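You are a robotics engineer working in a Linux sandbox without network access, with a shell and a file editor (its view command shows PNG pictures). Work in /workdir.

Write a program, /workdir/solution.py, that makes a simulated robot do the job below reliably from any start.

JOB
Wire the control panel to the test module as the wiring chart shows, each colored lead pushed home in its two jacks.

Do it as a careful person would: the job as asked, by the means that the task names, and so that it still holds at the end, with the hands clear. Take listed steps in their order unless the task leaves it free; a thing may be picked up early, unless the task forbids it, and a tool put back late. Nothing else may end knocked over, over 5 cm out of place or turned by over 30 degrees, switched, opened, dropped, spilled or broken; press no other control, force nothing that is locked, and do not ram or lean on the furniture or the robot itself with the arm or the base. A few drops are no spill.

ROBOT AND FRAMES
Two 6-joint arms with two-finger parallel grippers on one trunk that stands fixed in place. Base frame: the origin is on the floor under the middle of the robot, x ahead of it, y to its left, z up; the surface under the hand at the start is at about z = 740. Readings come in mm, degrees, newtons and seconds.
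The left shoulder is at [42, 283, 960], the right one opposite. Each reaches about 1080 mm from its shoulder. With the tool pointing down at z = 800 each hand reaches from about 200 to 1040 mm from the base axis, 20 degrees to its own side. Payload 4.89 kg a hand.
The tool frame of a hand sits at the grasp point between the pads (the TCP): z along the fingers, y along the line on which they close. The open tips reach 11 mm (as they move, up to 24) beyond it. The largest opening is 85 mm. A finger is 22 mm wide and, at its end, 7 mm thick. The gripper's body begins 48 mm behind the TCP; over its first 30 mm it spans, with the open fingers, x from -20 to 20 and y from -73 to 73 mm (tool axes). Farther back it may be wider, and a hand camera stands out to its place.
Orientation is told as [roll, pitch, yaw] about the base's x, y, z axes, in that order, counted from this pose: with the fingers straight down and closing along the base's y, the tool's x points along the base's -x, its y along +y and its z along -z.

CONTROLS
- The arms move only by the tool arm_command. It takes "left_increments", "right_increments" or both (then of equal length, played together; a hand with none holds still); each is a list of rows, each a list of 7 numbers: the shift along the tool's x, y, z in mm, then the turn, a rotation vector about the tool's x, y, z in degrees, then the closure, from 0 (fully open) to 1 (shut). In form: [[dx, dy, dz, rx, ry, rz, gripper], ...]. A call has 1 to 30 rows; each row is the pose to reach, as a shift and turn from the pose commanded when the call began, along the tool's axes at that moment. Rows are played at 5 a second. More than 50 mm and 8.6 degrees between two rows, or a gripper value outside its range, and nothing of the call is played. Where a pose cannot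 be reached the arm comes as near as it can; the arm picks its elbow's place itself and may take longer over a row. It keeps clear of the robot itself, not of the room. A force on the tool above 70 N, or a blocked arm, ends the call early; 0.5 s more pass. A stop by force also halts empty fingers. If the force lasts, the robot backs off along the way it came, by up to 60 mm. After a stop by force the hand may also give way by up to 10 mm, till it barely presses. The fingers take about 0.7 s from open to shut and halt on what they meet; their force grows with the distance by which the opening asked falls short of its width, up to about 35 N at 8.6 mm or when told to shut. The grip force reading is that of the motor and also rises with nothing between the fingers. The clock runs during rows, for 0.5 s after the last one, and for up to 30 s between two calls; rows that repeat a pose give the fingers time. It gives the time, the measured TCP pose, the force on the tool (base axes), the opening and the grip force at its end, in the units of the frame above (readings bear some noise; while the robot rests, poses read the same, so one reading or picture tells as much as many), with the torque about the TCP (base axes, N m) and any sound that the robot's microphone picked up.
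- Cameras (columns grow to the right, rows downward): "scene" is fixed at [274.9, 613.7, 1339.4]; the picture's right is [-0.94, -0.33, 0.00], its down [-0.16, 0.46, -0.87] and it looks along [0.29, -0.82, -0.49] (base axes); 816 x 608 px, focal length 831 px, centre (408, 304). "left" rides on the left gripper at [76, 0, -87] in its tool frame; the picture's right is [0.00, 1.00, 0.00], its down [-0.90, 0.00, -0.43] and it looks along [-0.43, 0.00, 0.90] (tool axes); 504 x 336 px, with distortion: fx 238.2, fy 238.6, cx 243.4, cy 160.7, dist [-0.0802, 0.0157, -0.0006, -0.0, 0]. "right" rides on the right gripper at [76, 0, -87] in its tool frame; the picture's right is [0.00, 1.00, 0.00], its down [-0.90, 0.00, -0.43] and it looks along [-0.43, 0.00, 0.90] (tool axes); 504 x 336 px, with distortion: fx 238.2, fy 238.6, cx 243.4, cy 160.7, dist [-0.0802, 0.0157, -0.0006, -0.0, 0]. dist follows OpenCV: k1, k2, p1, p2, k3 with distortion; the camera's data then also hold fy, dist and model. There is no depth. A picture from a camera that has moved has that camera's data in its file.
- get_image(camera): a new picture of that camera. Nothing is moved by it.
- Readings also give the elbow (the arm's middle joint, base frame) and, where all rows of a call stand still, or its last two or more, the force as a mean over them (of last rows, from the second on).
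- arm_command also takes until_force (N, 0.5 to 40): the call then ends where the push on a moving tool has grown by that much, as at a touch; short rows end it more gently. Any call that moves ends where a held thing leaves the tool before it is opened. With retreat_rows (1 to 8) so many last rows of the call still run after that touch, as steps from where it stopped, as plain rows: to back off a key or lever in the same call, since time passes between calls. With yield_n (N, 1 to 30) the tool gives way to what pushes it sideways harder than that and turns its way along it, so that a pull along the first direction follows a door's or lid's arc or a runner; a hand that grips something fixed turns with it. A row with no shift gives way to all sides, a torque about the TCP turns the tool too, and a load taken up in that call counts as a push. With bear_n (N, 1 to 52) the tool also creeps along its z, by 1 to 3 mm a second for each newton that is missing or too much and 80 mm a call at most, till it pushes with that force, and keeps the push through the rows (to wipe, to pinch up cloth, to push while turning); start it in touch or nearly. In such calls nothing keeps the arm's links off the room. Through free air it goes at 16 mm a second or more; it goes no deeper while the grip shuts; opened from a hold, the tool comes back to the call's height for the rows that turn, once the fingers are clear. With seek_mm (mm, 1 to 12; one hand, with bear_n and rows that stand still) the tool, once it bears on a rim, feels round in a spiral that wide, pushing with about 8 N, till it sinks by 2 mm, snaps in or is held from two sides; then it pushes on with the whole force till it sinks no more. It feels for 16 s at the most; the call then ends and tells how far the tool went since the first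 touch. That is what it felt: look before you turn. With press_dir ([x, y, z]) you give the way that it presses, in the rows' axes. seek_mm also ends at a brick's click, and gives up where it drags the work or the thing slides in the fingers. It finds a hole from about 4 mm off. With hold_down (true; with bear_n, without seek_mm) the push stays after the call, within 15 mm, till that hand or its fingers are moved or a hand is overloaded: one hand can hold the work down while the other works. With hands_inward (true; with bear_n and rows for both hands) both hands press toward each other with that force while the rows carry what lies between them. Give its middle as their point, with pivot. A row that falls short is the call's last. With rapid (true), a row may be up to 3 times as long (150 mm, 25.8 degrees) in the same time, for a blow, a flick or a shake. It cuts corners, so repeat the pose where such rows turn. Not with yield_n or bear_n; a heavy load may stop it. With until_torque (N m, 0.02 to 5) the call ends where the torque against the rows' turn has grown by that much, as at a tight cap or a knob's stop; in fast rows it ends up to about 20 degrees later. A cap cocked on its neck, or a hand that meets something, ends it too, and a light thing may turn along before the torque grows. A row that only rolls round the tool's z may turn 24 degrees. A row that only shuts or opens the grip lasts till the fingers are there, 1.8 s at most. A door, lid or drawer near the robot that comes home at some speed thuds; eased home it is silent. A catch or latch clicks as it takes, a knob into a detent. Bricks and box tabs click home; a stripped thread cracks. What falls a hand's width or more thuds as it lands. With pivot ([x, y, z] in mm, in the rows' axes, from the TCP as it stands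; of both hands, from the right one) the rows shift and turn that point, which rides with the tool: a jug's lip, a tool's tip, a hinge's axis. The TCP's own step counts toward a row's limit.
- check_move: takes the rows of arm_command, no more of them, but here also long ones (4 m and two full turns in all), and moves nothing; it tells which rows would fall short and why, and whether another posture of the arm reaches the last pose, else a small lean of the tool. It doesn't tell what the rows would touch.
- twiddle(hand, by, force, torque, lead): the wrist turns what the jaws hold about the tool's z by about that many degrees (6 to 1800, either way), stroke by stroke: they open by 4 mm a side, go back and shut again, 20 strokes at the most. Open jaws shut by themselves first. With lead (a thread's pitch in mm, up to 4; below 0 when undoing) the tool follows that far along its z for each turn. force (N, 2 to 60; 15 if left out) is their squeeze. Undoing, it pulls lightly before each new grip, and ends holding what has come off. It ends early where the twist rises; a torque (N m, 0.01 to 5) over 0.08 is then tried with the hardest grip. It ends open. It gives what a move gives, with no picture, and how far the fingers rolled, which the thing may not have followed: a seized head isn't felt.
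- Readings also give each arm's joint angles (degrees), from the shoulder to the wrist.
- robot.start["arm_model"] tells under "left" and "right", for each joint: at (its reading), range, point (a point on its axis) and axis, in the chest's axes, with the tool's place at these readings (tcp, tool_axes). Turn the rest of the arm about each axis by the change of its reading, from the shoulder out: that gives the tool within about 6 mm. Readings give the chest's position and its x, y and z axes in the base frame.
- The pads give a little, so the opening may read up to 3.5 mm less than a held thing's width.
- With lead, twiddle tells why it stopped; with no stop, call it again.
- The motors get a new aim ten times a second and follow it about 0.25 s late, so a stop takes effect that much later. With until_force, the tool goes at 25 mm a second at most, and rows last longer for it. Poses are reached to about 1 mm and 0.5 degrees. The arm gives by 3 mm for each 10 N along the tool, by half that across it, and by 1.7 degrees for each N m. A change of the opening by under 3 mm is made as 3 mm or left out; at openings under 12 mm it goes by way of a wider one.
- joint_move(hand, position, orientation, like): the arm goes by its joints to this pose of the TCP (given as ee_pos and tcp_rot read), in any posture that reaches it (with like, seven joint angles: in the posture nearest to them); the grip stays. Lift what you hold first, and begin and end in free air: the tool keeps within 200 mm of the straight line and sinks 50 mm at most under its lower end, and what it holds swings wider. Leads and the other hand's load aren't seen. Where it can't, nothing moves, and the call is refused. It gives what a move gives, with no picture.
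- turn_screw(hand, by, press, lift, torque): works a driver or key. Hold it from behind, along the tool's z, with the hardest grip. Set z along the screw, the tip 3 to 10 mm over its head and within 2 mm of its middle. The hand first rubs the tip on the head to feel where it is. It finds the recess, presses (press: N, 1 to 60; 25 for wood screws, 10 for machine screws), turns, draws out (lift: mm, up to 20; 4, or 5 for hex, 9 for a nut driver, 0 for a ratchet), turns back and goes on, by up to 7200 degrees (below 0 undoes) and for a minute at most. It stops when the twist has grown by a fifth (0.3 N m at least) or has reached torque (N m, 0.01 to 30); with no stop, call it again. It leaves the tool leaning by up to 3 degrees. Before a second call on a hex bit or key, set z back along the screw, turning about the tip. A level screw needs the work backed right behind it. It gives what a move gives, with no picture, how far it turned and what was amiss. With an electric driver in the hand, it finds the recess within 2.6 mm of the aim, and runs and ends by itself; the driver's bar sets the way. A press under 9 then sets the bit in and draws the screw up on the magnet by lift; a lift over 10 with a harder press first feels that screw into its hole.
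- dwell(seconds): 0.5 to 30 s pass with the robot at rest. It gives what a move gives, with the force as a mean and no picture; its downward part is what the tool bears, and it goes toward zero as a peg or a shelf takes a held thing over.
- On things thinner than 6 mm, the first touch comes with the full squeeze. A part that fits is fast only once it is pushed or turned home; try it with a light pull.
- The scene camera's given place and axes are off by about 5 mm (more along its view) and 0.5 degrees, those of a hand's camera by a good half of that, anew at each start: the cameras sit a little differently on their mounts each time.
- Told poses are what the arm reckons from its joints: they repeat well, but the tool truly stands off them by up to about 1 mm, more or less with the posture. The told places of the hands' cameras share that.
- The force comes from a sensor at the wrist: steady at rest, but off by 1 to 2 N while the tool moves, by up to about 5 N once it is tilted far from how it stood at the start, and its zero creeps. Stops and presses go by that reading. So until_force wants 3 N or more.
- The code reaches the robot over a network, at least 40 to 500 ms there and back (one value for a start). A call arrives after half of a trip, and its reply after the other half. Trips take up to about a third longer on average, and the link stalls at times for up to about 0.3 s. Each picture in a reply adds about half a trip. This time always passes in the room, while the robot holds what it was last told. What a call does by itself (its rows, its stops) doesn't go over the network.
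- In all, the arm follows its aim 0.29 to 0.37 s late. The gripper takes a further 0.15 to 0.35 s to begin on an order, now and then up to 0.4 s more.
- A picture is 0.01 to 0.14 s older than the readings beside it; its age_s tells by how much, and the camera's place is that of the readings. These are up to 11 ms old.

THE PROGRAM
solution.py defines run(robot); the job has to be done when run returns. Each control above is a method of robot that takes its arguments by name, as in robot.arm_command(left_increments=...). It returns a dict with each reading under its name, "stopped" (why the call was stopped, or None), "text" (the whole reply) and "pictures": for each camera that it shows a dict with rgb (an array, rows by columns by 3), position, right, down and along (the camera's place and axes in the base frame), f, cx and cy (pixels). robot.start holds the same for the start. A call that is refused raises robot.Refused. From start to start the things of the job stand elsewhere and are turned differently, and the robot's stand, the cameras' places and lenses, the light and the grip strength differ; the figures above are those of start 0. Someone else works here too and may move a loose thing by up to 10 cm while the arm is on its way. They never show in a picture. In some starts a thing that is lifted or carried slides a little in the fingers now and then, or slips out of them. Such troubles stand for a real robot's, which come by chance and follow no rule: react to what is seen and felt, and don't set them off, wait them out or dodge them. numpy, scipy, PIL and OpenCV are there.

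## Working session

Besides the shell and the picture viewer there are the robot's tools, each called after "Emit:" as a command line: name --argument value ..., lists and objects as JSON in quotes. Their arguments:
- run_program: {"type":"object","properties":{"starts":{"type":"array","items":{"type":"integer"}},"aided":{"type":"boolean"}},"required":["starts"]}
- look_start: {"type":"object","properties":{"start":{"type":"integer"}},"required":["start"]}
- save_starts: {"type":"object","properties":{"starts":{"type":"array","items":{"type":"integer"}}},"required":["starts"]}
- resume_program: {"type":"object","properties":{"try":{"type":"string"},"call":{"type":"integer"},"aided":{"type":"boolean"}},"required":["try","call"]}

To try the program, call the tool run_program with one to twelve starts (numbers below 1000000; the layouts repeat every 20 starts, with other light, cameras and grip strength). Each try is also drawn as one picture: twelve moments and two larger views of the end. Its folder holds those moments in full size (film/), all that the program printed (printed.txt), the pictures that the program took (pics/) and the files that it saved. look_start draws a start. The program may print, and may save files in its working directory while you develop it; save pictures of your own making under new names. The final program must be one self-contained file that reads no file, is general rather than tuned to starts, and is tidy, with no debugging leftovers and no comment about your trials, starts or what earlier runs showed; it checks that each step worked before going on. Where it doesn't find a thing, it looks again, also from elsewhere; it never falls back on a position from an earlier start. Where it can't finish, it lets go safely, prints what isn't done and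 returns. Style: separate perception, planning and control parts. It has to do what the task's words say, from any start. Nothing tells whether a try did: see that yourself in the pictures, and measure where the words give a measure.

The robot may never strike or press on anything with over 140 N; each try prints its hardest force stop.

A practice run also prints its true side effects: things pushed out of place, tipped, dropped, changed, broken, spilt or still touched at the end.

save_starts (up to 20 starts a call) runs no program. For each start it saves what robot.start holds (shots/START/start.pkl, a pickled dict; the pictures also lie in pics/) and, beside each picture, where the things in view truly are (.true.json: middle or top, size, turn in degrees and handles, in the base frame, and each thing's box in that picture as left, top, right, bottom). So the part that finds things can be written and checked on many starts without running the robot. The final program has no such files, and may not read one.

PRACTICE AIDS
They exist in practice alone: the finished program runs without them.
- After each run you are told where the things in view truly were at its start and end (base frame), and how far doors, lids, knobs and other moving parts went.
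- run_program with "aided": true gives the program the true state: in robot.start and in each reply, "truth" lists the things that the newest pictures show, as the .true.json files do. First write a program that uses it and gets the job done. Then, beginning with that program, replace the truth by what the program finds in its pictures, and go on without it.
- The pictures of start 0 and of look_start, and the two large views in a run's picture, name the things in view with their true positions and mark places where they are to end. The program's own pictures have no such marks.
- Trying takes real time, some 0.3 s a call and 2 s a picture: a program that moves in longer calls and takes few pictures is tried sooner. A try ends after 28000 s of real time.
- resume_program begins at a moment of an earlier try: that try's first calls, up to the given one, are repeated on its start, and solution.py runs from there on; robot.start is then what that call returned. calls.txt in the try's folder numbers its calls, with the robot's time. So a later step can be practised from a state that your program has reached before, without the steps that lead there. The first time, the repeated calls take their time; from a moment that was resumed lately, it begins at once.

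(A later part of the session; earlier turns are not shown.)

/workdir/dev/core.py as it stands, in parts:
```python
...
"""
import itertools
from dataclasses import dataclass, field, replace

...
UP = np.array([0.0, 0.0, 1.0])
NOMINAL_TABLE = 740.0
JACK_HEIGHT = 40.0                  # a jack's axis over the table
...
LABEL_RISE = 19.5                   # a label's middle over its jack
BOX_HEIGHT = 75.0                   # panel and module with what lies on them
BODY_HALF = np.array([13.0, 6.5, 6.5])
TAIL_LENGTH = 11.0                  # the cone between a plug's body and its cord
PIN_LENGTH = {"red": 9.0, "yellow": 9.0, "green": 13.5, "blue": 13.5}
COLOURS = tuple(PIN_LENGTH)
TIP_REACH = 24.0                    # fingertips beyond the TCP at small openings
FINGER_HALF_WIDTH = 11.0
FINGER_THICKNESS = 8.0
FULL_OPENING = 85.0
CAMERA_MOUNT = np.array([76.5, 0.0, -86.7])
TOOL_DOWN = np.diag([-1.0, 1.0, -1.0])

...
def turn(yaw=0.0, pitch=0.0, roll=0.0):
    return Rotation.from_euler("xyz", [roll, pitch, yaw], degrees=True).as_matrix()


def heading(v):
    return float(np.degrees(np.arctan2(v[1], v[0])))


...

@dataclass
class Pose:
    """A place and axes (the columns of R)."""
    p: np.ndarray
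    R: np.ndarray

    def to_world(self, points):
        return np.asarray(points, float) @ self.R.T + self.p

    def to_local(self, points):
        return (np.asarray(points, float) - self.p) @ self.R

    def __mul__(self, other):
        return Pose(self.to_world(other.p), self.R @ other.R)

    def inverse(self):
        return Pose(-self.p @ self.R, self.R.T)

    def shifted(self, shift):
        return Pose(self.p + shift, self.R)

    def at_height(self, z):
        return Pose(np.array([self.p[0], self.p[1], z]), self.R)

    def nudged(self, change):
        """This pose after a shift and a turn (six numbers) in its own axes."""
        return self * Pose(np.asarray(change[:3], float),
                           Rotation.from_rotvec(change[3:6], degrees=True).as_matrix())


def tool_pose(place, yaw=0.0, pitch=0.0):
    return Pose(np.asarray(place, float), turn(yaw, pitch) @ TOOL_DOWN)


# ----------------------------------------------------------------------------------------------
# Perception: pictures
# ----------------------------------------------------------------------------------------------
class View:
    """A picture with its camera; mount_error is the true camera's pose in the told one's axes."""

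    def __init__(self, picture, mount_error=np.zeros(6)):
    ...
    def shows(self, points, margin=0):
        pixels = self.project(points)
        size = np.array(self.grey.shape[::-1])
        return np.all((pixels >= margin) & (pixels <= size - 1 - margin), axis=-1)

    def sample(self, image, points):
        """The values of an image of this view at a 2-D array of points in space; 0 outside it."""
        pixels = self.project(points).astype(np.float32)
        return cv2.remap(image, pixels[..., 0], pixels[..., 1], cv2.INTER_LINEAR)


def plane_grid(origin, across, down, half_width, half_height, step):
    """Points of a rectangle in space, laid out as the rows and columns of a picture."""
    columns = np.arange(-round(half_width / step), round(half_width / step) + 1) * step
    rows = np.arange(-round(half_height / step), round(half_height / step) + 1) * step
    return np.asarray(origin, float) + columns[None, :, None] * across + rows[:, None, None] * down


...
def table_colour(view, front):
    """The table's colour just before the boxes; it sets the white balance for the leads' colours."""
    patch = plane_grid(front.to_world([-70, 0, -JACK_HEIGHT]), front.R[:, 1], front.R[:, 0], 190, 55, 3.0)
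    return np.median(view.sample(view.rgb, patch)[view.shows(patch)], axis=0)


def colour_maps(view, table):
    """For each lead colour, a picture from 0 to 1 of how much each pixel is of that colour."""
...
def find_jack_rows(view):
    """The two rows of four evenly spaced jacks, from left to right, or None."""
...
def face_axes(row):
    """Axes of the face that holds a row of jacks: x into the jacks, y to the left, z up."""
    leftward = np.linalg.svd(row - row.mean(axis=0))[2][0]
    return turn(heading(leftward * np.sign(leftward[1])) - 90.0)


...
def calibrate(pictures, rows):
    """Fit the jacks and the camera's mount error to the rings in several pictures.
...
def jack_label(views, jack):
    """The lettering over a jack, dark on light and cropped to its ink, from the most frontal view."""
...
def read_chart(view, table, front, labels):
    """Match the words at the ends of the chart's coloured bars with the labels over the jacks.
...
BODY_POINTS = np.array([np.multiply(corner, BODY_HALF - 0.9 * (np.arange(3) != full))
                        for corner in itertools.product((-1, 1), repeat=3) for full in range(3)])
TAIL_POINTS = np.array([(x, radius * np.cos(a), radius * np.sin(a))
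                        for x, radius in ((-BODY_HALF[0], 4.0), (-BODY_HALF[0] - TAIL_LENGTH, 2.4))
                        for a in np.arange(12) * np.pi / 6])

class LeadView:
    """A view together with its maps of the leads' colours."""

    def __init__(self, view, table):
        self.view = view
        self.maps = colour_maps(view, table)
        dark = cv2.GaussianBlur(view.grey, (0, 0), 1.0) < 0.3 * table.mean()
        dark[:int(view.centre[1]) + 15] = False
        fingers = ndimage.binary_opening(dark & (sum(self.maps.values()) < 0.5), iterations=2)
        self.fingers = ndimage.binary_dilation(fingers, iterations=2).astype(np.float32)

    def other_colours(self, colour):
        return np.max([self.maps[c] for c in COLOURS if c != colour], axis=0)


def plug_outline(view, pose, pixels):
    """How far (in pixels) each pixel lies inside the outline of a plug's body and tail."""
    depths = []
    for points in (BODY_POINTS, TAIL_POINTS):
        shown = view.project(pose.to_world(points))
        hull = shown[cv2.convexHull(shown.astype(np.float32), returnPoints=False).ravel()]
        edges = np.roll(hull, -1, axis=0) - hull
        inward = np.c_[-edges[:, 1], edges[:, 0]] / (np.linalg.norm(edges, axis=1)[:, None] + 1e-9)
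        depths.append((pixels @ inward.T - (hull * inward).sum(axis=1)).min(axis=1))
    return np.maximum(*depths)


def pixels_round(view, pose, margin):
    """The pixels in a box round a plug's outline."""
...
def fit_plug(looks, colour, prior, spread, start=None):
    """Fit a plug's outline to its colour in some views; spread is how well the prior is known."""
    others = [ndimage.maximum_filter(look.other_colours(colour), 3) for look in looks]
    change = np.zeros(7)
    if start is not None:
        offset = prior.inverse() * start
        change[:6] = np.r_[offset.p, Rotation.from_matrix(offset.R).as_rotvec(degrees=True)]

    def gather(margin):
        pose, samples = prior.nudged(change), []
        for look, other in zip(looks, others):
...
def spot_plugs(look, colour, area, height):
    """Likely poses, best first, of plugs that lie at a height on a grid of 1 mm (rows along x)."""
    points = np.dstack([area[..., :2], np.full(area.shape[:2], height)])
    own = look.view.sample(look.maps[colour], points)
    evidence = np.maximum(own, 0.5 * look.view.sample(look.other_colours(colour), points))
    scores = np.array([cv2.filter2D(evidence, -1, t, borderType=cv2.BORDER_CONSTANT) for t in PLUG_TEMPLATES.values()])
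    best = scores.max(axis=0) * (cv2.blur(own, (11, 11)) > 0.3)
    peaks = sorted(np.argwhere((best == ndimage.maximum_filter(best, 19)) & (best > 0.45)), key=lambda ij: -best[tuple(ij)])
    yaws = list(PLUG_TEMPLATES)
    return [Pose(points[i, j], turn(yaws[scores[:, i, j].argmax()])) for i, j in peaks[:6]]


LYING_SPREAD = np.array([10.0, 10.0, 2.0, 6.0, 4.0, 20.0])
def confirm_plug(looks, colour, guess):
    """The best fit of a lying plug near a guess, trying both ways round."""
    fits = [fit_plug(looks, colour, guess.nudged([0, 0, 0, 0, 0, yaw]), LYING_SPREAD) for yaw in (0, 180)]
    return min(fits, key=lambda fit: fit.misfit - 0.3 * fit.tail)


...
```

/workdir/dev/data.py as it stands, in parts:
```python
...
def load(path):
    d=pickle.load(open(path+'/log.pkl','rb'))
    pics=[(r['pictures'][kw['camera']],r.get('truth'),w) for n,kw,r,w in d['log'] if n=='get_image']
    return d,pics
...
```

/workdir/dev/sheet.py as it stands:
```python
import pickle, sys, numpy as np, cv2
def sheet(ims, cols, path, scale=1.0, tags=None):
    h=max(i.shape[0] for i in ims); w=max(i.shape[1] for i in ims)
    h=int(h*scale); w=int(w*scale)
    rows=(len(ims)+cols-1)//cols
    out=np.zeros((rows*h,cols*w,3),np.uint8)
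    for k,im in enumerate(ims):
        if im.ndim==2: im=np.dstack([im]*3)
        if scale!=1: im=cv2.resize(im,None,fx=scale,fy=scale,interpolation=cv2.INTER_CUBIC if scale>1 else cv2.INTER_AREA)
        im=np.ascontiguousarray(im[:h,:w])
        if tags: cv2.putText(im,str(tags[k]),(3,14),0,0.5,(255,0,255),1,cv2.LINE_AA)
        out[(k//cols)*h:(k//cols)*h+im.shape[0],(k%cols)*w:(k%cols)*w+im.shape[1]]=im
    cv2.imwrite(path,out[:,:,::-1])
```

View /workdir/dev/z.png

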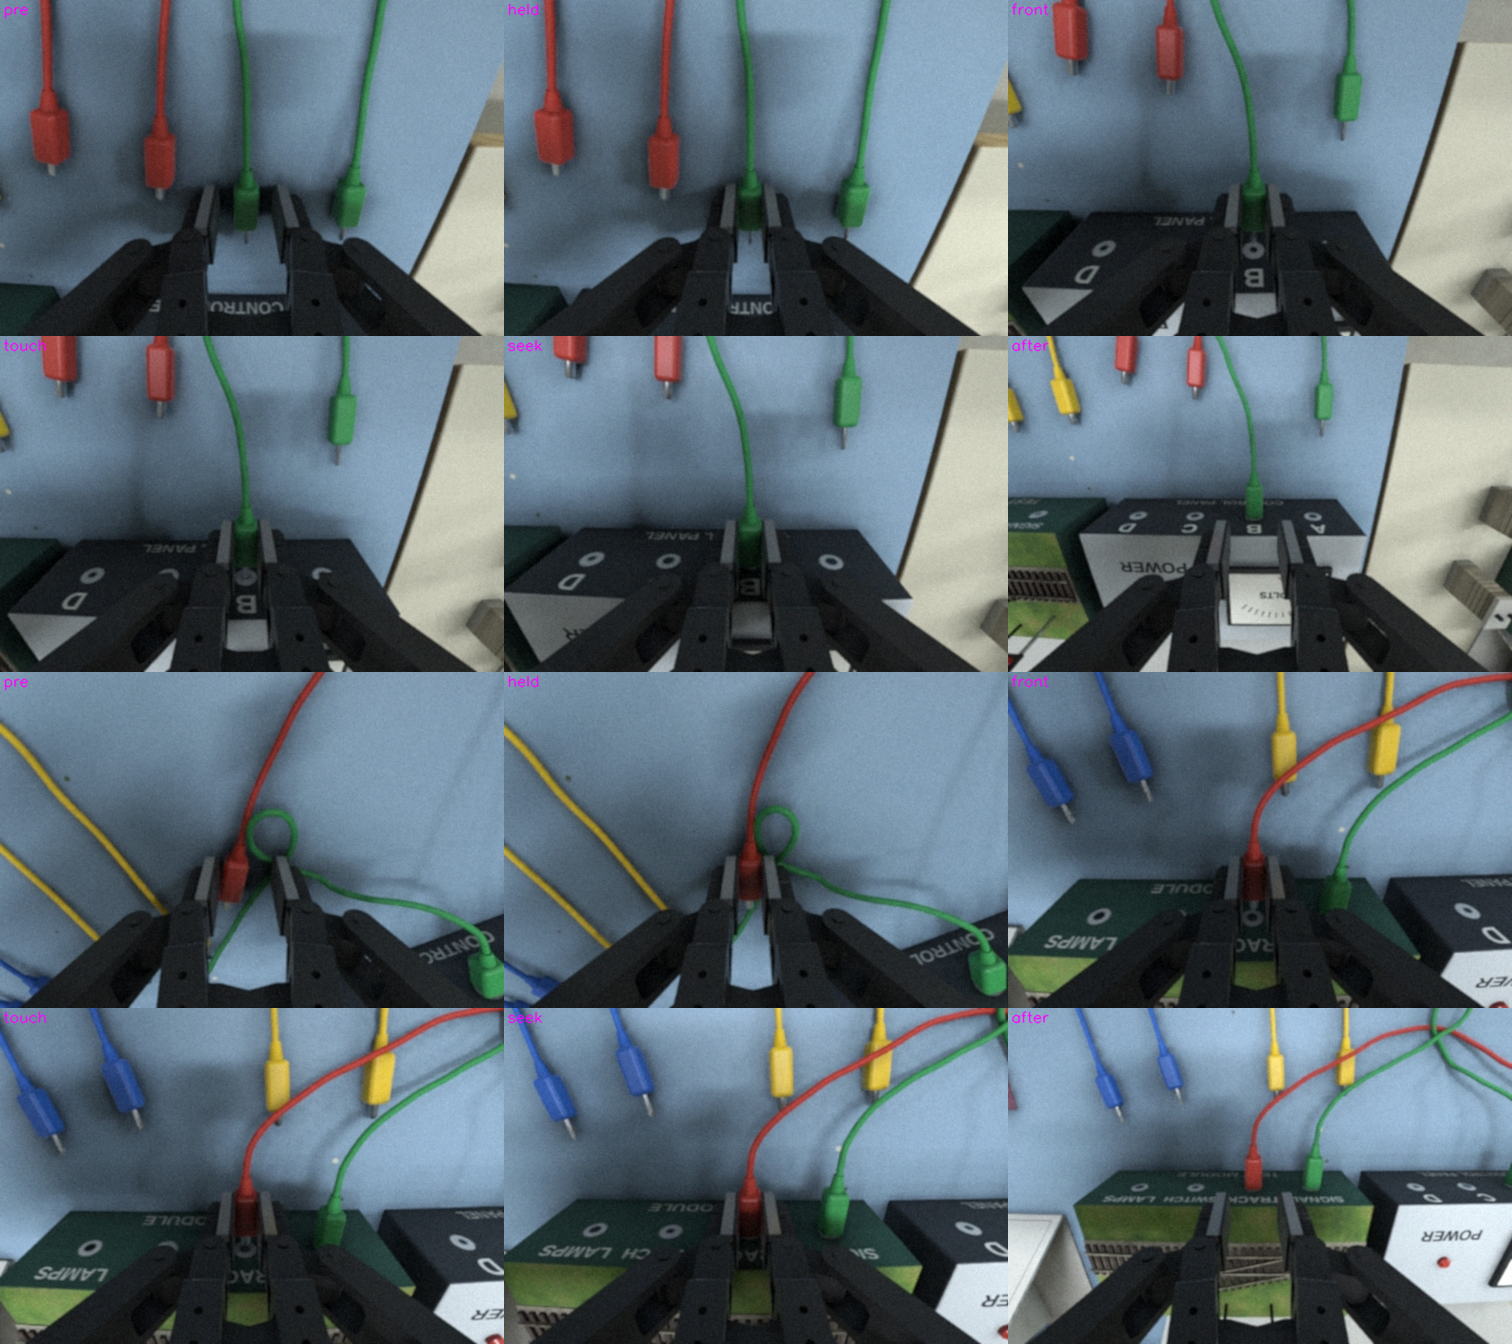

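```bash
cd /workdir && python - <<'EOF'
import pickle
d=pickle.load(open('runs/005_start0/log.pkl','rb'))
r=[l for l in d['log'] if l[0]=='arm_command'][3][2]
print({k:(v if k not in('truth','text') else '...') for k,v in r.items()}); print(r['text'][:900])
EOF
grep -n -i -A14 "snap" runs/004_start1/printed.txt | head -50 | cut -c1-260
```

```text
{'stopped': None, 'text': '...', 'time_s': 10.7, 'left_ee_pos': [419.3, 519.7, 1079.6], 'left_tcp_rot': [0.0, 0.0, -0.1], 'left_contact_force': [-0.1, 0.2, 0.1], 'left_mean force': [-0.18, 0.09, 0.07], 'left_torque': [-0.04, -0.02, -0.01], 'left_grip_width': 85.2, 'left_gripper_force': 0.0, 'left_joint angles': [-36.5, -19.5, 0.0, 115.2, 95.7, 90.0, -36.6], 'left_elbow': [-50.2, 330.0, 1361.1], 'right_ee_pos': [613.7, 16.9, 839.0], 'right_tcp_rot': [-0.1, -40.1, -0.6], 'right_contact_force': [-0.3, -0.6, -0.6], 'right_mean force': [-0.61, -0.75, 0.13], 'right_torque': [0.03, -0.07, 0.04], 'right_grip_width': 85.2, 'right_gripper_force': 0.0, 'right_joint angles': [34.7, 39.4, 0.0, 105.6, 179.5, 111.9, 28.5], 'right_elbow': [278.1, -261.1, 1287.9], "right joints allow a turn about the tool's z of": [140.0, -200.0], 'chest position': [-0.1, -0.1, 960.0], 'chest axes': [[1.0, 0.0, 0.0], [0.0, 1.0, 0.0], [0.0, 0.0, 1.0]], 'truth': '...', 'pictures': {}}
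time_s: 10.7
left_ee_pos: [419.3, 519.7, 1079.6]
left_tcp_rot: [0.0, 0.0, -0.1]
left_contact_force: [-0.1, 0.2, 0.1]
left_mean force: [-0.18, 0.09, 0.07]
left_torque: [-0.04, -0.02, -0.01]
left_grip_width: 85.2
left_gripper_force: 0.0
left_joint angles: [-36.5, -19.5, 0.0, 115.2, 95.7, 90.0, -36.6]
left_elbow: [-50.2, 330.0, 1361.1]
right_ee_pos: [613.7, 16.9, 839.0]
right_tcp_rot: [-0.1, -40.1, -0.6]
right_contact_force: [-0.3, -0.6, -0.6]
right_mean force: [-0.61, -0.75, 0.13]
right_torque: [0.03, -0.07, 0.04]
right_grip_width: 85.2
right_gripper_force: 0.0
right_joint angles: [34.7, 39.4, 0.0, 105.6, 179.5, 111.9, 28.5]
right_elbow: [278.1, -261.1, 1287.9]
right joints allow a turn about the tool's z of: [140.0, -200.0]
chest position: [-0.1, -0.1, 960.0]
chest axes: [[1.0, 0.0, 0.0], [0.0, 1.0, 0.0], [0.0, 0.0, 1.0]]
41:heard: snap
42-stopped in row 5 (right hand): it sank and bears again, or is held from two sides; the commanded pose is now the measured one
43-[{'name': 'green plug', 'centre': [560.0, 193.0, 746.0], 'size': [13.0, 13.0, 51.0], 'yaw': -87.0, 'tilt': 90, 'foot_top_z': [740.0, 753.0]}, {'name': 'green plug', 'centre': [633.0, 137.0, 781.0], 'size': [13.0, 13.0, 51.0], 'yaw': -90.0, 'tilt': 88, 'foot
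44-right t 38.9 want [626.1 137.5 799.9] got [630.1 137.5 799.9] [-0.7, 3.2, 0.1] F [0.2, -0.4, 0.1] T [0.04, -0.05, -0.01] w 12.9 26.3 stopped in row 4 (right hand): the force on the tool changed by as much as was asked; the commanded pose now lies on the row
45-time_s: 38.9
46-left_ee_pos: [450.0, 450.1, 1049.6]
47-left_tcp_rot: [0.0, 0.0, 0.0]
48-left_contact_force: [0.2, 0.6, 0.3]
49-left_torque: [-0.09, 0.03, 0.02]
50-left_grip_width: 85.0
51-left_gripper_force: 0.0
52-left_j
53-right t 40.9 want [630.1 137.5 799.9] got [630.3 137.5 799. ] [-0.7, 3.2, 0.1] F [0.3, -0.5, -0.2] T [0.05, 0.02, 0.0] w 26.9 0.1 None []
54-right t 42.7 want [630.3 137.5 859. ] got [629.9 137.2 859.2] [-0.7, 3.2, 0.1] F [0.2, -0.1, -0.4] T [0.04, 0.02, 0.0] w 26.9 0.0 None []
55-[{'name': 'green plug', 'centre': [560.0, 193.0, 746.0], 'size': [13.0, 13.0, 51.0], 'yaw': -87.0, 'tilt': 90, 'foot_top_z': [740.0, 753.0]}, {'name': 'green plug', 'centre': [633.0, 137.0, 780.0], 'size': [13.0, 13.0, 51.0], 'yaw': -90.0, 'tilt': 89, 'foot
--
91:heard: snap
92-stopped in row 5 (right hand): it sank and bears again, or is held from two sides; the commanded pose is now the measured one
93-[{'name': 'green plug', 'centre': [633.0, -51.0, 781.0], 'size': [13.0, 13.0, 51.0], 'yaw': -90.0, 'tilt': 88, 'foot_top_z': [773.0, 788.0]}, {'name': 'green plug', 'centre': [633.0, 137.0, 780.0], 'size': [13.0, 13.0, 51.0], 'yaw': -90.0, 'tilt': 89, 'foot
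94-right t 73.2 want [625.6 -50.7 800.5] got [629.6 -50.7 800.5] [-0.2, 3.1, -0.1] F [-0.3, -0.2, -0.3] T [0.05, -0.11, 0.01] w 12.9 26.8 stopped in row 3 (right hand): the force on the tool changed by as much as was asked; the commanded pose now lies on the r
95-time_s: 73.2
96-left_ee_pos: [450.0, 450.1, 1049.6]
97-left_tcp_rot: [0.0, 0.0, 0.0]
98-left_contact_force: [1.0, 0.6, -0.2]
99-left_torque: [-0.1, 0.14, 0.04]
100-left_grip_width: 85.0
101-left_gripper_force: 0.0
102-left_j
103-right t 75.4 want [629.6 -50.7 800.5] got [629.6 -50.7 800.4] [-0.2, 3.1, -0.1] F [-0.3, -0.3, 0.1] T [0.06, -0.04, 0.01] w 26.9 0.1 None []
104-right t 77.1 want [629.6 -50.7 860.4] got [629.2 -50.9 860.4] [-0.2, 3.0, -0.1] F [-0.3, 0.2, -0.9] T [-0.02, -0.06, -0.01] w 26.9 0.0 None []
105-[{'name': 'green plug', 'centre': [633.0, -51.0, 780.0], 'size': [13.0, 13.0, 51.0], 'yaw': -90.0, 'tilt': 89, 'foot_top_z': [773.0, 787.0]}, {'name': 'green plug', 'centre': [633.0, 137.0, 780.0], 'size': [13.0, 13.0, 51.0], 'yaw': -90.0, 'tilt': 90, 'foo
--
141:heard: snap
142-stopped in row 5 (right hand): it sank and bears again, or is held from two sides; the commanded pose is now the measured one
143-[{'name': 'red plug', 'centre': [631.0, 185.0, 781.0], 'size': [13.0, 13.0, 46.0], 'yaw': -90.0, 'tilt': 88, 'foot_top_z': [773.0, 788.0]}, {'name': 'red plug', 'centre': [522.0, 33.0, 746.0], 'size': [13.0, 13.0, 46.0], 'yaw': -117.0, 'tilt': 90, 'foot_to
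144-right t 105.7 want [628.7 185.3 801. ] got [632.6 185.4 801. ] [-0.7, 3.3, -0.2] F [0.1, -0.6, -0.5] T [0.1, -0.01, 0.01] w 12.9 26.8 stopped in row 4 (right hand): the force on the tool changed by as much as was asked; the commanded pose now lies on the r
145-time_s: 105.7
146-left_ee_pos: [450.0, 449.9, 1049.6]
147-left_tcp_rot: [0.0, 0.0, 0.0]
148-left_contact_force: [0.5, 0.9, 0.7]
149-left_torque: [-0.12, 0.07, 0.0]
150-left_grip_width: 85.0
151-left_gripper_force: 0.1
152-left_j
153-right t 108.0 want [632.6 185.4 801. ] got [632.5 185.4 800.2] [-0.7, 3.3, -0.2] F [0.1, -0.6, -0.5] T [0.11, 0.03, 0.0] w 26.9 0.1 None []
154-right t 109.7 want [632.5 185.4 860.2] got [632.6 185.  860.9] [-0.7, 3.3, -0.2] F [0.0, 0.0, -1.2] T [0.0, 0.02, 0.01] w 26.9 0.2 None []
155-[{'name': 'red plug', 'centre': [631.0, 185.0, 781.0], 'size': [13.0, 13.0, 46.0], 'yaw': -90.0, 'tilt': 88, 'foot_top_z': [773.0, 788.0]}, {'name': 'red plug', 'centre': [522.0, 33.0, 746.0], 'size': [13.0, 13.0, 46.0], 'yaw': -117.0, 'tilt': 90, 'foot_to
--
191:heard: snap
192-stopped in row 5 (right hand): it sank and bears again, or is held from two sides; the commanded pose is now the measured one
```

```bash
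cd /workdir && python - <<'EOF'
import re
p='src/a_head.py'; s=open(p).read()
s=s.replace("from dataclasses import dataclass, field, replace","from dataclasses import dataclass")
s=s.replace('''BOX_HEIGHT = 75.0                   # panel and module with what lies on them
''','''BOX_HEIGHT = 70.0                   # the front edge of panel and module
BOX_OVERHANG = 42.0                 # how far a box reaches beyond its outermost jack
CORD_LENGTH = 355.0
CORD_RADIUS = 2.0
''')
s=s.replace('''CAMERA_MOUNT = np.array([76.5, 0.0, -86.7])
''','')
s=s.replace('''def tool_pose(place''','''def level(pose):
    """The same place and heading, without pitch and roll."""
    return Pose(pose.p, turn(heading(pose.R[:, 0])))


def tool_pose(place''')
open(p,'w').write(s)

p='src/e_plugs.py'; s=open(p).read()
old=s[s.index('class LeadView:'):s.index('def plug_outline')]
new='''@dataclass
class Bench:
    """What stays in place: the jacks from left to right, and the table's colour."""
    jacks: list
    tint: np.ndarray = None

    def __post_init__(self):
        places = np.array([jack.p for jack in self.jacks])
        self.front = Pose(places.mean(axis=0), face_axes(places))
        self.table = self.front.p[2] - JACK_HEIGHT
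        self.half_width = np.abs(self.front.to_local(places)[:, 1]).max() + BOX_OVERHANG

    def seat(self, jack, gap=0.0):
        """The pose of a plug in a jack, with a gap between its body and the face."""
        return self.jacks[jack].nudged([-BODY_HALF[0] - gap, 0, 0, 0, 0, 0])


class LeadView:
    """A view with its maps of the leads' colours; the boxes have colours too and are blanked out."""

    def __init__(self, view, bench):
        self.view = view
        rays = view.rays(np.mgrid[:view.grey.shape[1], :view.grey.shape[0]].T.reshape(-1, 2)) @ bench.front.R
        eye = bench.front.to_local(view.camera.p)
        boxes = np.zeros(len(rays), bool)
        for height in (-JACK_HEIGHT, BOX_HEIGHT - JACK_HEIGHT):
            hits = eye + rays * ((height - eye[2]) / np.minimum(rays[:, 2:], -1e-3))
            boxes |= (hits[:, 0] > -1) & (np.abs(hits[:, 1]) < bench.half_width)
        self.boxes = boxes.reshape(view.grey.shape).astype(np.float32)
        self.maps = {colour: seen * (1 - self.boxes) for colour, seen in colour_maps(view, bench.tint).items()}
        dark = cv2.GaussianBlur(view.grey, (0, 0), 1.0) < 0.3 * bench.tint.mean()
        dark[:int(view.centre[1]) + 15] = False
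        fingers = ndimage.binary_opening(dark & (sum(self.maps.values()) < 0.5), iterations=2)
        self.fingers = ndimage.binary_dilation(fingers, iterations=2).astype(np.float32)

    def cover(self, colour):
        """Where a thing of this colour can't be made out: under other leads and before the boxes."""
        return np.max([self.maps[c] for c in COLOURS if c != colour] + [self.boxes], axis=0)


'''
s=s.replace(old,new)
s=s.replace('other_colours(colour)','cover(colour)')
s=s.replace('''    evidence = np.maximum(own, 0.5 * look.view.sample(look.cover(colour), points))''','''    evidence = np.maximum(own, 0.5 * look.view.sample(look.cover(colour) - look.boxes, points))''')
s=s.replace("(best > 0.45)","(best > 0.5)")
s+='''def has_cord(look, colour, plug):
    """Whether a cord of the plug's colour leaves it behind, as far as the picture reaches."""
    fan = np.array([[turn(angle) @ [-radius, 0, 0] for angle in range(-60, 61, 2)] for radius in range(30, 62, 3)])
    points = plug.to_world(fan)
    seen = look.view.sample(look.maps[colour], points).max(axis=1)[look.view.shows(points[:, 30])]
    return len(seen) < 3 or (seen > 0.4).mean() > 0.4


def find_plugs(look, bench, colour):
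    """The plugs of a colour that lie before the boxes, the clearest first."""
    area = plane_grid(bench.front.to_world([-210, 0, 0]), np.array([0, 1.0, 0]), np.array([1.0, 0, 0]), 520, 220, 1.0)
    fits = [confirm_plug([look], colour, guess) for guess in spot_plugs(look, colour, area, bench.table + BODY_HALF[2])]
    return sorted((fit for fit in fits if fit.sound and has_cord(look, colour, fit.pose)), key=lambda fit: fit.misfit)


def refind_plug(looks, bench, colour, guess):
    """The plug near a guess, spotted in the newest view and fitted to all of them, or None."""
    area = plane_grid(guess.p, np.array([0, 1.0, 0]), np.array([1.0, 0, 0]), 60, 60, 1.0)
    height = bench.table + BODY_HALF[2]
    guesses = [guess] + [g for g in spot_plugs(looks[-1], colour, area, height) if np.linalg.norm(g.p - guess.p) < 30]
    for prior in guesses:
        fit = fit_plug(looks, colour, level(prior).at_height(height), LYING_SPREAD)
        if fit.sound:
            return fit.pose
    return None


def map_cords(looks, bench, colour, plug):
    """Points along the middle of the cords, and of other plugs, that several views show round a plug."""
    flat = plane_grid(level(plug).to_world([-10, 0, 0]), level(plug).R[:, 1], level(plug).R[:, 0], 33, 75, 1.5)
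    heights = bench.table + np.arange(CORD_RADIUS, 44, 1.5)
    points = np.concatenate([np.dstack([flat[..., :2], np.full(flat.shape[:2], z)]) for z in heights])
    shape = (len(heights),) + flat.shape[:2]
    masks = []
    for look in looks:
        own = np.zeros(look.view.grey.shape, np.float32)
        pixels = pixels_round(look.view, plug, 3)
        own[tuple(pixels.T[::-1])] = plug_outline(look.view, plug, pixels) > -2.5
        masks.append(own)
    found = []
    for lead in COLOURS:
        seen, hidden = [], []
        for look, own in zip(looks, masks):
            shown = cv2.GaussianBlur(look.maps[lead] * (1 - own * (lead == colour)), (0, 0), 1.0)
            cover = np.max([look.cover(lead), look.fingers, own * (lead == colour)], axis=0)
            seen.append(look.view.sample(shown, points).reshape(shape))
            hidden.append(1 - look.view.sample(1 - cover, points).reshape(shape))
        seen, hidden = np.array(seen), np.array(hidden)
        agreed = ((seen + hidden).min(axis=0) > 0.4) & ((seen > 0.4).sum(axis=0) >= 2)
        score = agreed * np.maximum(seen, 0.5 * hidden).sum(axis=0)
        weights = np.clip(score - score.max(axis=0) + 0.15, 0, None) * agreed
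        taken = agreed.any(axis=0)
        middle = np.tensordot(heights, weights, 1)[taken] / weights.sum(axis=0)[taken]
        found.append(np.c_[flat[taken][:, :2], middle])
    return np.concatenate(found)


'''
open(p,'w').write(s)
EOF
cat > src/f_plan.py <<'EOF'
# ----------------------------------------------------------------------------------------------
# Planning: which plug comes next
# ----------------------------------------------------------------------------------------------
@dataclass
class Task:
    colour: str
    plug: Pose
    jack: int


def assign_jacks(bench, colour, plugs, jacks):
    """Pair a lead's loose plugs with its free jacks (left one first) so that the cord makes no loop."""
    if len(plugs) == 2:
        ahead = plugs[0].R[:, 0] + plugs[1].R[:, 0]
        if np.cross(ahead, plugs[0].p - plugs[1].p)[2] < 0:
            plugs = plugs[::-1]
    elif plugs:
        jacks = sorted(jacks, key=lambda jack: np.linalg.norm(bench.jacks[jack].p - plugs[0].p))
    return [Task(colour, plug, jack) for plug, jack in zip(plugs, jacks)]


def cord_course(first, second):
    """A likely course of the cord between two plugs, seen from above."""
    s = np.linspace(0, 1, 70)[:, None]
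    a, b = (plug.to_world([-BODY_HALF[0] - TAIL_LENGTH, 0, 0])[:2] for plug in (first, second))
    for reach in range(20, 300, 8):
        course = ((1 - s) ** 3 * a + 3 * s * (1 - s) ** 2 * (a - reach * first.R[:2, 0])
                  + 3 * s ** 2 * (1 - s) * (b - reach * second.R[:2, 0]) + s ** 3 * b)
        if np.linalg.norm(np.diff(course, axis=0), axis=1).sum() > CORD_LENGTH:
            break
    return course


def next_task(bench, wiring, seated, tasks):
    """The first step of the order in which the fewest plugs get buried under cords and seated plugs."""
    by_jack = {task.jack: task for task in tasks}

    @functools.cache
    def burden(jack, colour, ends_seated):
        """What one lead, with these of its ends seated, adds to the trouble of taking a plug."""
        task, ends = by_jack[jack], []
        trouble = 0.0
        for end, is_seated in zip(wiring[colour], ends_seated):
            if is_seated:
                ends.append(bench.seat(end))
                trouble += 10.0 * hand_collides(plug_points(ends[-1]), level(task.plug), -3, 30, bench.table + 1, 6)
            elif end in by_jack:
                ends.append(by_jack[end].plug)
        if len(ends) == 2 and colour != task.colour:
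            distance = np.linalg.norm(cord_course(*ends) - task.plug.p[:2], axis=1).min()
            trouble += np.exp(-(distance / 30) ** 2) * (1.0 if any(ends_seated) else 0.5)
        elif len(ends) == 2 and not any(ends_seated):
            other = by_jack[sum(wiring[colour]) - jack].plug
            trouble += (np.linalg.norm(bench.jacks[jack].p - other.p) / 350) ** 4
        return trouble

    @functools.cache
    def best_order(done):
        options = [(sum(burden(jack, colour, tuple(end in done for end in ends)) for colour, ends in wiring.items())
                    + best_order(done | {jack})[0], jack) for jack in by_jack if jack not in done]
        return min(options, default=(0.0, None))

    return by_jack[best_order(frozenset(seated))[1]]


# ----------------------------------------------------------------------------------------------
# Planning: how to take a plug.  The hand points down and the fingers close across the plug.
# ----------------------------------------------------------------------------------------------
@dataclass
class Grasp:
    landing: float      # where, along the plug, the fingers come down
    place: float        # where they close, having pushed the cords on the way aside
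    opening: float
    tips: float         # the height of the fingertips in the base frame

    @property
    def tows(self):
        """The body can't be reached, so the fingers take the cord to draw the plug into the open."""
        return self.place < -BODY_HALF[0]


def plug_points(pose):
    return pose.to_world(np.r_[BODY_POINTS, TAIL_POINTS, BODY_POINTS * [0.3, 1, 1]])


def solid_points(bench, seated):
    """Points on the tops of the boxes and on the seated plugs."""
    top = plane_grid(bench.front.to_world([32, 0, BOX_HEIGHT - JACK_HEIGHT]), bench.front.R[:, 1],
                     bench.front.R[:, 0], bench.half_width, 32, 8.0)
    return np.concatenate([top.reshape(-1, 3)] + [plug_points(bench.seat(jack)) for jack in seated])


def hand_collides(points, plug, place, opening, tips, margin):
    """Whether the hand, coming down at a place along a plug, would meet any of the points."""
    x, y, _ = plug.to_local(points).T
    rise = points[:, 2] - tips + margin
    half_length = np.interp(rise, [37, 38], [FINGER_HALF_WIDTH, 20])
    half_width = opening / 2 + np.interp(rise, [0, 37, 44, 45, 67], [FINGER_THICKNESS, 12, 12, 31, 39])
    return bool(np.any((rise > 0) & (np.abs(x - place) < half_length + margin) & (np.abs(y) < half_width + margin)))


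def plan_grasp(bench, plug, cords, solids):
    """The way to take a plug that is clear of solid things and pinches the least cord, or None."""
    plug = level(plug)
    x, y, _ = plug.to_local(cords).T
    floor = max(plug.p[2] - BODY_HALF[2] - 1.0, bench.table)
    best, least = None, np.inf
    for opening, lift in itertools.product((27.0, 21.0), (1.5, 5.0)):
        tips = floor + lift
        catches = np.clip((cords[:, 2] + CORD_RADIUS - tips) / 3, 0, 1)
        lane = catches * (np.abs(y) > BODY_HALF[1] - 2) * (np.abs(y) < opening / 2 + FINGER_THICKNESS + 1)
        beneath = lane * (np.abs(y) > opening / 2 - 1.5)

        @functools.cache
        def clear(place):
            return not hand_collides(solids, plug, place, opening, tips, 2.0)

        def within(weights, first, last):
            return weights[(x > min(first, last) - FINGER_HALF_WIDTH - 2) & (x < max(first, last) + FINGER_HALF_WIDTH + 2)].sum()

        for place, dislike in ((-3, 0), (-7, 2), (-11, 5), (-35, 500), (-51, 510)):
            for landing in range(-67, 46, 4):
                if not all(clear(at) for at in range(min(landing, place), max(landing, place) + 1, 4)):
                    continue
                cost = dislike + (opening < 25) + (lift > 2) * (2 if place > -13 else 100)
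                if landing == place:
                    cost += within(lane, place, place)
                else:
                    cost += 6 + 0.03 * abs(landing - place) + 2 * within(beneath, landing, landing) + 0.05 * within(lane, landing, place)
                if cost < least:
                    best, least = Grasp(landing, place, opening, tips), cost
    print('  grasp', best, round(least, 1), len(cords))  # DEV
    return best


EOF
cat > src/g_arm.py <<'EOF'
# ----------------------------------------------------------------------------------------------
# Control: the arm
# ----------------------------------------------------------------------------------------------
class Arm:
    """Moves one hand to poses in the base frame and keeps its latest readings."""

    def __init__(self, robot, side):
        self.robot, self.side = robot, side
        self.reply = robot.start
        self.closure = max(0.0, 1.0 - self.opening / FULL_OPENING)

    @property
    def pose(self):
        roll, pitch, yaw = self.reply[self.side + "_tcp_rot"]
        return Pose(np.array(self.reply[self.side + "_ee_pos"], float), turn(yaw, pitch, roll) @ TOOL_DOWN)

    @property
    def opening(self):
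        return self.reply[self.side + "_grip_width"]

    def picture(self):
        return self.robot.get_image(camera=self.side)["pictures"][self.side]

    def move(self, *path, opening=None, guard=None, step=45.0, rest=1):
        """Go straight from pose to pose, stopping at a push of guard newtons. True if not stopped."""
        if opening is not None:
            self.closure = 1.0 - opening / FULL_OPENING
        poses = []
        for start, end in zip((self.pose,) + path, path):
            leg = start.inverse() * end
            twist = Rotation.from_matrix(leg.R).as_rotvec(degrees=True)
            count = int(np.ceil(max(np.linalg.norm(leg.p) / step, np.linalg.norm(twist) / 7.0, 1.0)))
            poses += [start.nudged(np.r_[leg.p, twist] * k / count) for k in range(1, count + 1)]
        poses += [path[-1] if path else self.pose] * rest
        options = {"until_force": guard} if guard else {}
        return all(self.play(poses[k:k + 30], **options) for k in range(0, len(poses), 30))

    def play(self, poses, **options):
        rows = []
        for pose in poses:
            change = self.pose.inverse() * pose
            row = np.r_[change.p, Rotation.from_matrix(change.R).as_rotvec(degrees=True), self.closure]
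            rows.append(np.round(row, 4).tolist())
        self.reply = self.robot.arm_command(**{self.side + "_increments": rows}, **options)
        return not self.reply["stopped"]

    def grip(self, opening):
        self.move(opening=opening, rest=3)


EOF
cat > src/h_job.py <<'EOF'
# ----------------------------------------------------------------------------------------------
# Control: the job
# ----------------------------------------------------------------------------------------------
class Setback(Exception):
    """A step didn't work."""


class Job:
    def __init__(self, robot):
        self.arm, self.idle_arm = Arm(robot, "right"), Arm(robot, "left")
        self.mount_error = np.zeros(6)
        self.bench = self.wiring = None
        self.seated = set()

    # --- moving and looking ---
    def travel(self, pose, opening=None):
        """Go to a pose by way of a height at which the fingers clear the boxes."""
        height = max((self.bench.table if self.bench else NOMINAL_TABLE) + BOX_HEIGHT + TIP_REACH + 16, pose.p[2])
        here = self.arm.pose
        if here.p[2] < height - 5 and here.p[2] < NOMINAL_TABLE + 105:
            self.arm.move(here.at_height(min(height, NOMINAL_TABLE + 115)), rest=0)
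        path = [pose] if pose.p[2] >= height else [pose.at_height(height), pose]
        if not self.arm.move(*path, opening=opening, rest=2):
            raise Setback("the arm was stopped on its way")

    def view_from(self, pose, opening=None):
        self.travel(pose, opening)
        return View(self.arm.picture(), self.mount_error)

    def look(self):
        return LeadView(View(self.arm.picture(), self.mount_error), self.bench)

    def look_from(self, pose, opening=None):
        self.travel(pose, opening)
        return self.look()

    # --- survey ---
    def measure_jacks(self):
        """Find the jacks from afar, then measure them closely. Returns the close pictures."""
        for place in ([490, 0, 960], [520, -90, 950], [520, 90, 950], [430, 0, 980], [580, 0, 980]):
            rows = find_jack_rows(self.view_from(tool_pose(place, 0, -40), FULL_OPENING))
            if rows is None:
                continue
            pictures = []
            for row in rows:
                face = Pose(row.mean(axis=0), face_axes(row))
                for offset, yaw, pitch in (([-30, 25, 95], -25, -5), ([-36, 0, 60], 0, -40), ([-35, -25, 85], 25, -20)):
                    if not self.arm.move(face * tool_pose(offset, yaw, pitch), rest=2):
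                        raise Setback("the arm was stopped on its way")
                    pictures.append(self.arm.picture())
            if calibration := calibrate(pictures, rows):
                self.bench, self.mount_error = Bench(calibration[0]), calibration[1]
                return pictures
        raise Setback("the jacks weren't found")

    def survey(self):
        views = [View(picture, self.mount_error) for picture in self.measure_jacks()]
        views = [View(picture, self.mount_error) for picture in self._pictures] if False else views
        labels = [jack_label(views, jack) for jack in self.bench.jacks]
        front = self.bench.front
        self.bench.tint = table_colour(self.view_from(front * tool_pose([-140, 0, 215], 0, -8)), front)
        for offset, pitch in (([20, 0, 235], -57), ([-10, 0, 220], -62), ([0, 60, 240], -55), ([0, -60, 240], -55)):
            self.wiring = read_chart(self.view_from(front * tool_pose(offset, 0, pitch)), self.bench.tint, front, labels)
            if self.wiring:
                return
        raise Setback("the chart couldn't be read")

    def loose_plugs(self):
        """The tasks that are left, looking from more places while a plug is missing."""
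        free = {colour: [jack for jack in jacks if jack not in self.seated] for colour, jacks in self.wiring.items()}
        found = {colour: [] for colour in COLOURS}
        for offset in ([-140, 0, 215], [-220, -150, 190], [-220, 150, 190], [-80, -170, 170], [-80, 150, 170], [-270, 0, 200]):
            look = self.look_from(self.bench.front * tool_pose(offset, 0, -8), FULL_OPENING)
            for colour, plugs in found.items():
                for fit in find_plugs(look, self.bench, colour) if len(plugs) < len(free[colour]) else []:
                    if len(plugs) < len(free[colour]) and all(np.linalg.norm(fit.pose.p - p.p) > 11 for p in plugs):
                        plugs.append(fit.pose)
            if all(len(found[colour]) == len(free[colour]) for colour in COLOURS):
                break
        return [task for colour in COLOURS for task in assign_jacks(self.bench, colour, found[colour], free[colour])]

    # --- taking a plug ---
    def over(self, plug, offset):
        """A pose of the hand over a plug that stays away from what stands on the boxes."""
        pose = level(plug).at_height(self.bench.table) * tool_pose(offset)
        return pose.shifted(-self.bench.front.R[:, 0] * max(0.0, self.bench.front.to_local(pose.p)[0]))

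    def examine(self, task):
        """The plug's exact pose and the cords round it, from three views."""
        looks, plug = [], task.plug
        for offset, opening in (([62, 45, 118], 60), ([18, -45, 118], 60), ([-8, 0, 104], 40)):
            looks.append(self.look_from(self.over(plug, offset), opening))
            plug = refind_plug(looks, self.bench, task.colour, plug)
            if plug is None:
                raise Setback("the plug isn't where it was seen")
        return plug, map_cords(looks, self.bench, task.colour, plug)

    def take(self, task):
        """Grip the plug. Returns its pose in the tool's frame."""
        plug, cords = self.examine(task)
        grasp = plan_grasp(self.bench, plug, cords, solid_points(self.bench, self.seated))
        DEV('take', task=task, plug=plug, cords=cords, grasp=grasp)  # DEV
        if grasp is None:
            raise Setback("the plug can't be reached")
        lane = level(plug).at_height(grasp.tips + TIP_REACH)

        def at(place, rise=0.0):
            return lane * tool_pose([place, 0, rise])

        self.arm.move(at(grasp.landing, 76), opening=grasp.opening, rest=2)
        if not self.arm.move(at(grasp.landing), guard=4, step=10):
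            print('  descent stopped', self.arm.pose.p - at(grasp.landing).p)  # DEV
            if self.arm.pose.p[2] > lane.p[2] + 4:
                raise Setback("the fingers came down on something")
            lane = lane.at_height(self.arm.pose.p[2] + 1.0)
        if grasp.landing != grasp.place:
            beyond = grasp.place + 8 * np.sign(grasp.place - grasp.landing)
            self.arm.move(at(beyond), at(grasp.place), guard=4, step=10)
        self.look()  # DEV
        self.arm.grip(0)
        if grasp.tows:
            self.arm.move(self.arm.pose.shifted(-50 * self.bench.front.R[:, 0]), guard=5)
            raise Setback("the plug had to be drawn into the open first")
        self.look()  # DEV
        if abs(self.arm.opening - 2 * BODY_HALF[1]) > 1.8:
            raise Setback(f"the fingers don't hold the plug alone (width {self.arm.opening})")
        tool = self.arm.pose
        along = level(plug).to_local(tool.p)[0]
        return tool.inverse() * Pose(tool.p, tool.R @ TOOL_DOWN).nudged([-along, 0, grasp.tips - tool.p[2] + (plug.p[2] - grasp.tips), 0, 0, 0])

    # --- putting it in ---
    def carry(self, task, held):
        height = self.bench.table + 68
        here = self.arm.pose * held
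        back = here.nudged([-15, 0, 1, 0, 0, 0])
        ready = self.bench.seat(task.jack, 55).at_height(height)
        path = [pose * held.inverse() for pose in (back, back.at_height(height), ready)]
        if not self.arm.move(*path, guard=6, step=20):
            raise Setback("carrying was stopped: " + str(self.arm.reply["stopped"]))
        look = self.look()
        fit = fit_plug([look], task.colour, self.arm.pose * held, np.array([4, 0.7, 0.1, 1, 10, 2]))
        d = (self.arm.pose * held).inverse() * fit.pose  # DEV
        print('  held', d.p.round(1), Rotation.from_matrix(d.R).as_rotvec(degrees=True).round(1), np.round([fit.filled, fit.misfit, fit.tail], 2), self.arm.opening)  # DEV
        DEV('held', task=task, held=held, tool=self.arm.pose)  # DEV
        if abs(self.arm.opening - 2 * BODY_HALF[1]) > 1.8:
            raise Setback("the plug slipped out")
        return held

    def insert(self, task, held):
        def tool_at(gap):
            return self.bench.seat(task.jack, gap) * held.inverse()

        def gap():
            return -self.bench.seat(task.jack).to_local((self.arm.pose * held).p)[0]

        pin = PIN_LENGTH[task.colour]
        before = tool_at(pin + 8)
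        if not self.arm.move(before.at_height(self.arm.pose.p[2]), before, guard=5, step=10):
            raise Setback("the way to the jack is blocked: " + str(self.arm.reply["stopped"]))
        self.arm.move(tool_at(pin + 5))
        self.arm.move(tool_at(-4), guard=4, step=1.5)
        touch = gap()  # DEV
        self.arm.play([self.arm.pose] * 5, bear_n=25, seek_mm=4, press_dir=held.R[:, 0].tolist(), pivot=held.p.tolist())
        text = self.arm.reply["text"]
        d = self.bench.seat(task.jack).inverse() * (self.arm.pose * held)  # DEV
        print('  push', round(touch, 1), d.p.round(1), Rotation.from_matrix(d.R).as_rotvec(degrees=True).round(1), 'snap' in text, self.arm.reply['right_contact_force'], self.arm.reply['stopped'][22:70])  # DEV
        deep = gap()
        here = self.arm.pose
        holds = not self.arm.move(here.shifted(-6 * self.bench.jacks[task.jack].R[:, 0]), guard=3, step=1)
        print('  pull', holds, round(deep, 1), round(gap(), 1), self.arm.reply['right_contact_force'])  # DEV
        if not holds or deep > 4:
            self.arm.move(tool_at(50), guard=20)
            raise Setback("the plug didn't go home")
        self.arm.grip(27)
        self.travel(self.arm.pose.shifted(60 * UP))
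        self.seated.add(task.jack)

    def let_go(self):
        """Lay down what the fingers hold, open them and lift the hand."""
        if self.arm.closure > 0.95:
            here = self.arm.pose
            room = self.bench.front.to_local(here.p)[0] + 85
            away = level(Pose(here.p, here.R @ TOOL_DOWN)).shifted(-max(room, 0) * self.bench.front.R[:, 0]) * tool_pose([0, 0, 0])
            if self.arm.opening > 6 and here.p[2] > self.bench.table + TIP_REACH + 12:
                self.arm.move(away, away.at_height(self.bench.table + TIP_REACH + 3), guard=4, step=15)
            self.arm.grip(27)
        self.arm.move(self.arm.pose.at_height(max(self.arm.pose.p[2], NOMINAL_TABLE + 115)))

    def wire(self):
        for _ in range(20):
            if len(self.seated) == 8:
                break
            try:
                tasks = self.loose_plugs()
                if not tasks:
                    raise Setback("no loose plug was found")
                task = next_task(self.bench, self.wiring, self.seated, tasks)
                print(task.colour, task.jack, task.plug.p.round(), round(heading(task.plug.R[:, 0])), len(tasks), self.arm.reply['time_s'])  # DEV
                self.insert(task, self.carry(task, self.take(task)))
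            except Setback as setback:
                print("Setback:", setback)
                self.let_go()


def run(robot):
    job = Job(robot)
    job.idle_arm.move(tool_pose([420, 520, 1080]))
    job.survey()
    job.wire()
    job.look_from(job.bench.front * tool_pose([-140, 0, 215], 0, -8), FULL_OPENING)
    print('seated', len(job.seated))
EOF
python - <<'EOF'
p='/workdir/src/h_job.py'; s=open(p).read()
s=s.replace('''        views = [View(picture, self.mount_error) for picture in self.measure_jacks()]
        views = [View(picture, self.mount_error) for picture in self._pictures] if False else views
''','''        pictures = self.measure_jacks()
        views = [View(picture, self.mount_error) for picture in pictures]
''')
s=s.replace("[-along, 0, grasp.tips - tool.p[2] + (plug.p[2] - grasp.tips), 0, 0, 0]","[-along, 0, max(plug.p[2] - 1, self.bench.table + BODY_HALF[2]) - tool.p[2], 0, 0, 0]")
open(p,'w').write(s)
p='/workdir/src/a_head.py'; s=open(p).read()
s=s.replace("import itertools","import functools\nimport itertools")
open(p,'w').write(s)
EOF
cat > dev/rec.py <<'EOF'


# ---- development recorder (not part of the final program)
import pickle as _pickle, time as _time, sys as _sys, builtins as _b
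_inner_run = run
_LOG = []
def _plain(v):
    if isinstance(v, Pose): return ('Pose', v.p, v.R)
    if hasattr(v, '__dataclass_fields__'): return {k: _plain(getattr(v, k)) for k in v.__dataclass_fields__}
    return v
def DEV(tag, **kw):
    _LOG.append(('DEV', tag, {k: _plain(v) for k, v in kw.items()}, []))
def print(*a):
    _LOG.append(('print', ' '.join(map(str, a)), {}, []))
    if not str(a[0]).startswith(('  ', 'red', 'green', 'blue', 'yellow', 'chart')): _b.print(*a)
class _Rec:
    def __init__(s, robot):
        s._r = robot; s.start = robot.start; s.Refused = robot.Refused
    def __getattr__(s, name):
        f = getattr(s._r, name)
        def call(**kw):
            fr = _sys._getframe(1); where = []
            while fr is not None and len(where) < 8 and fr.f_code.co_name != 'run':
                where.append(fr.f_code.co_name); fr = fr.f_back
            r = f(**kw)
            _LOG.append((name, kw, r, where))
            return r
        return call
def run(robot):
    del _LOG[:]
    try:
        _inner_run(_Rec(robot))
    finally:
        _pickle.dump(dict(start=robot.start, log=_LOG), open('log.pkl', 'wb'))
        _b.print('cpu', round(_time.process_time(), 1))
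EOF
cat > dev/data.py <<'EOF'
import pickle, glob, os, sys, numpy as np
sys.path.insert(0,'/workdir/dev')
os.system('cd /workdir; cat src/*.py > dev/core.py; echo "def DEV(*a,**k): pass" >> dev/core.py')
from core import *
from sheet import sheet
np.set_printoptions(precision=2,suppress=True,linewidth=170)
def load(path):
    d=pickle.load(open(path+'/log.pkl','rb'))
    pics=[(r['pictures'][kw['camera']],r.get('truth'),w) for n,kw,r,w in d['log'] if n=='get_image']
    return d,pics
def survey(path):
    d,pics=load(path)
    rows=find_jack_rows(View(pics[0][0]))
    jacks,err=calibrate([p[0] for p in pics[1:7]],rows)
    return pics,jacks,err
def true_pose(t):
    col=t['name'].split()[0]; P=Pose(np.array(t['centre']),turn(t['yaw']+90))
    return col,P.nudged([(TAIL_LENGTH-PIN_LENGTH[col])/2,0,0,0,0,0])
def unplain(v):
    return Pose(v[1],v[2]) if isinstance(v,tuple) and v and isinstance(v[0],str) and v[0]=='Pose' else v
EOF
cat > dev/t3.py <<'EOF'
from data import *
import time
for path in sorted(glob.glob('/workdir/runs/005_*')):
    pics,jacks,err=survey(path)
    b=Bench(jacks); b.tint=table_colour(View(pics[8][0],err),b.front)
    t0=time.time()
    look=LeadView(View(pics[8][0],err),b)
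    F={c:find_plugs(look,b,c) for c in COLOURS}
    t1=time.time()
    wiring=dict(red=(0,5),yellow=(2,7),green=(1,4),blue=(3,6))
    tasks=[t for c in COLOURS for t in assign_jacks(b,c,[f.pose for f in F[c][:2]],list(wiring[c]))]
    seated=set();order=[]
    while tasks:
        t=next_task(b,wiring,seated,tasks); seated.add(t.jack); tasks=[x for x in tasks if x is not t]; order.append(t.colour[0]+str(t.jack))
    print(path[-7:],[len(F[c]) for c in COLOURS],round(t1-t0,1),round(time.time()-t1,1),order)
EOF
cd dev && python t3.py
```

```text
_start0 [2, 2, 2, 3] 4.7 0.2 ['g4', 'g1', 'r0', 'y2', 'r5', 'b3', 'b6', 'y7']
start10 [2, 2, 2, 2] 5.0 0.2 ['r0', 'y7', 'y2', 'b6', 'r5', 'g1', 'b3', 'g4']
start11 [2, 2, 2, 3] 4.2 0.2 ['y2', 'b6', 'r5', 'b3', 'y7', 'g4', 'r0', 'g1']
start13 [2, 2, 2, 2] 4.0 0.2 ['r0', 'b6', 'y7', 'r5', 'g1', 'y2', 'b3', 'g4']
start16 [2, 2, 2, 3] 4.4 0.2 ['g1', 'r0', 'y2', 'r5', 'b6', 'b3', 'y7', 'g4']
start17 [2, 2, 2, 3] 4.3 0.2 ['g1', 'y7', 'r0', 'y2', 'g4', 'b6', 'r5', 'b3']
start18 [2, 2, 2, 2] 4.3 0.2 ['b6', 'y7', 'g4', 'r0', 'r5', 'y2', 'b3', 'g1']
start19 [2, 2, 2, 3] 4.3 0.2 ['y2', 'g4', 'g1', 'r0', 'y7', 'b6', 'r5', 'b3']
_start2 [2, 2, 2, 3] 4.2 0.2 ['g1', 'r0', 'b3', 'b6', 'y7', 'y2', 'g4', 'r5']
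_start3 [2, 2, 2, 3] 4.7 0.2 ['r0', 'b6', 'r5', 'g1', 'y2', 'y7', 'g4', 'b3']
_start6 [2, 2, 2, 2] 4.4 0.2 ['b6', 'y7', 'g1', 'g4', 'r0', 'y2', 'r5', 'b3']
_start9 [2, 2, 2, 3] 4.2 0.2 ['y7', 'r5', 'g1', 'y2', 'g4', 'r0', 'b6', 'b3']
```

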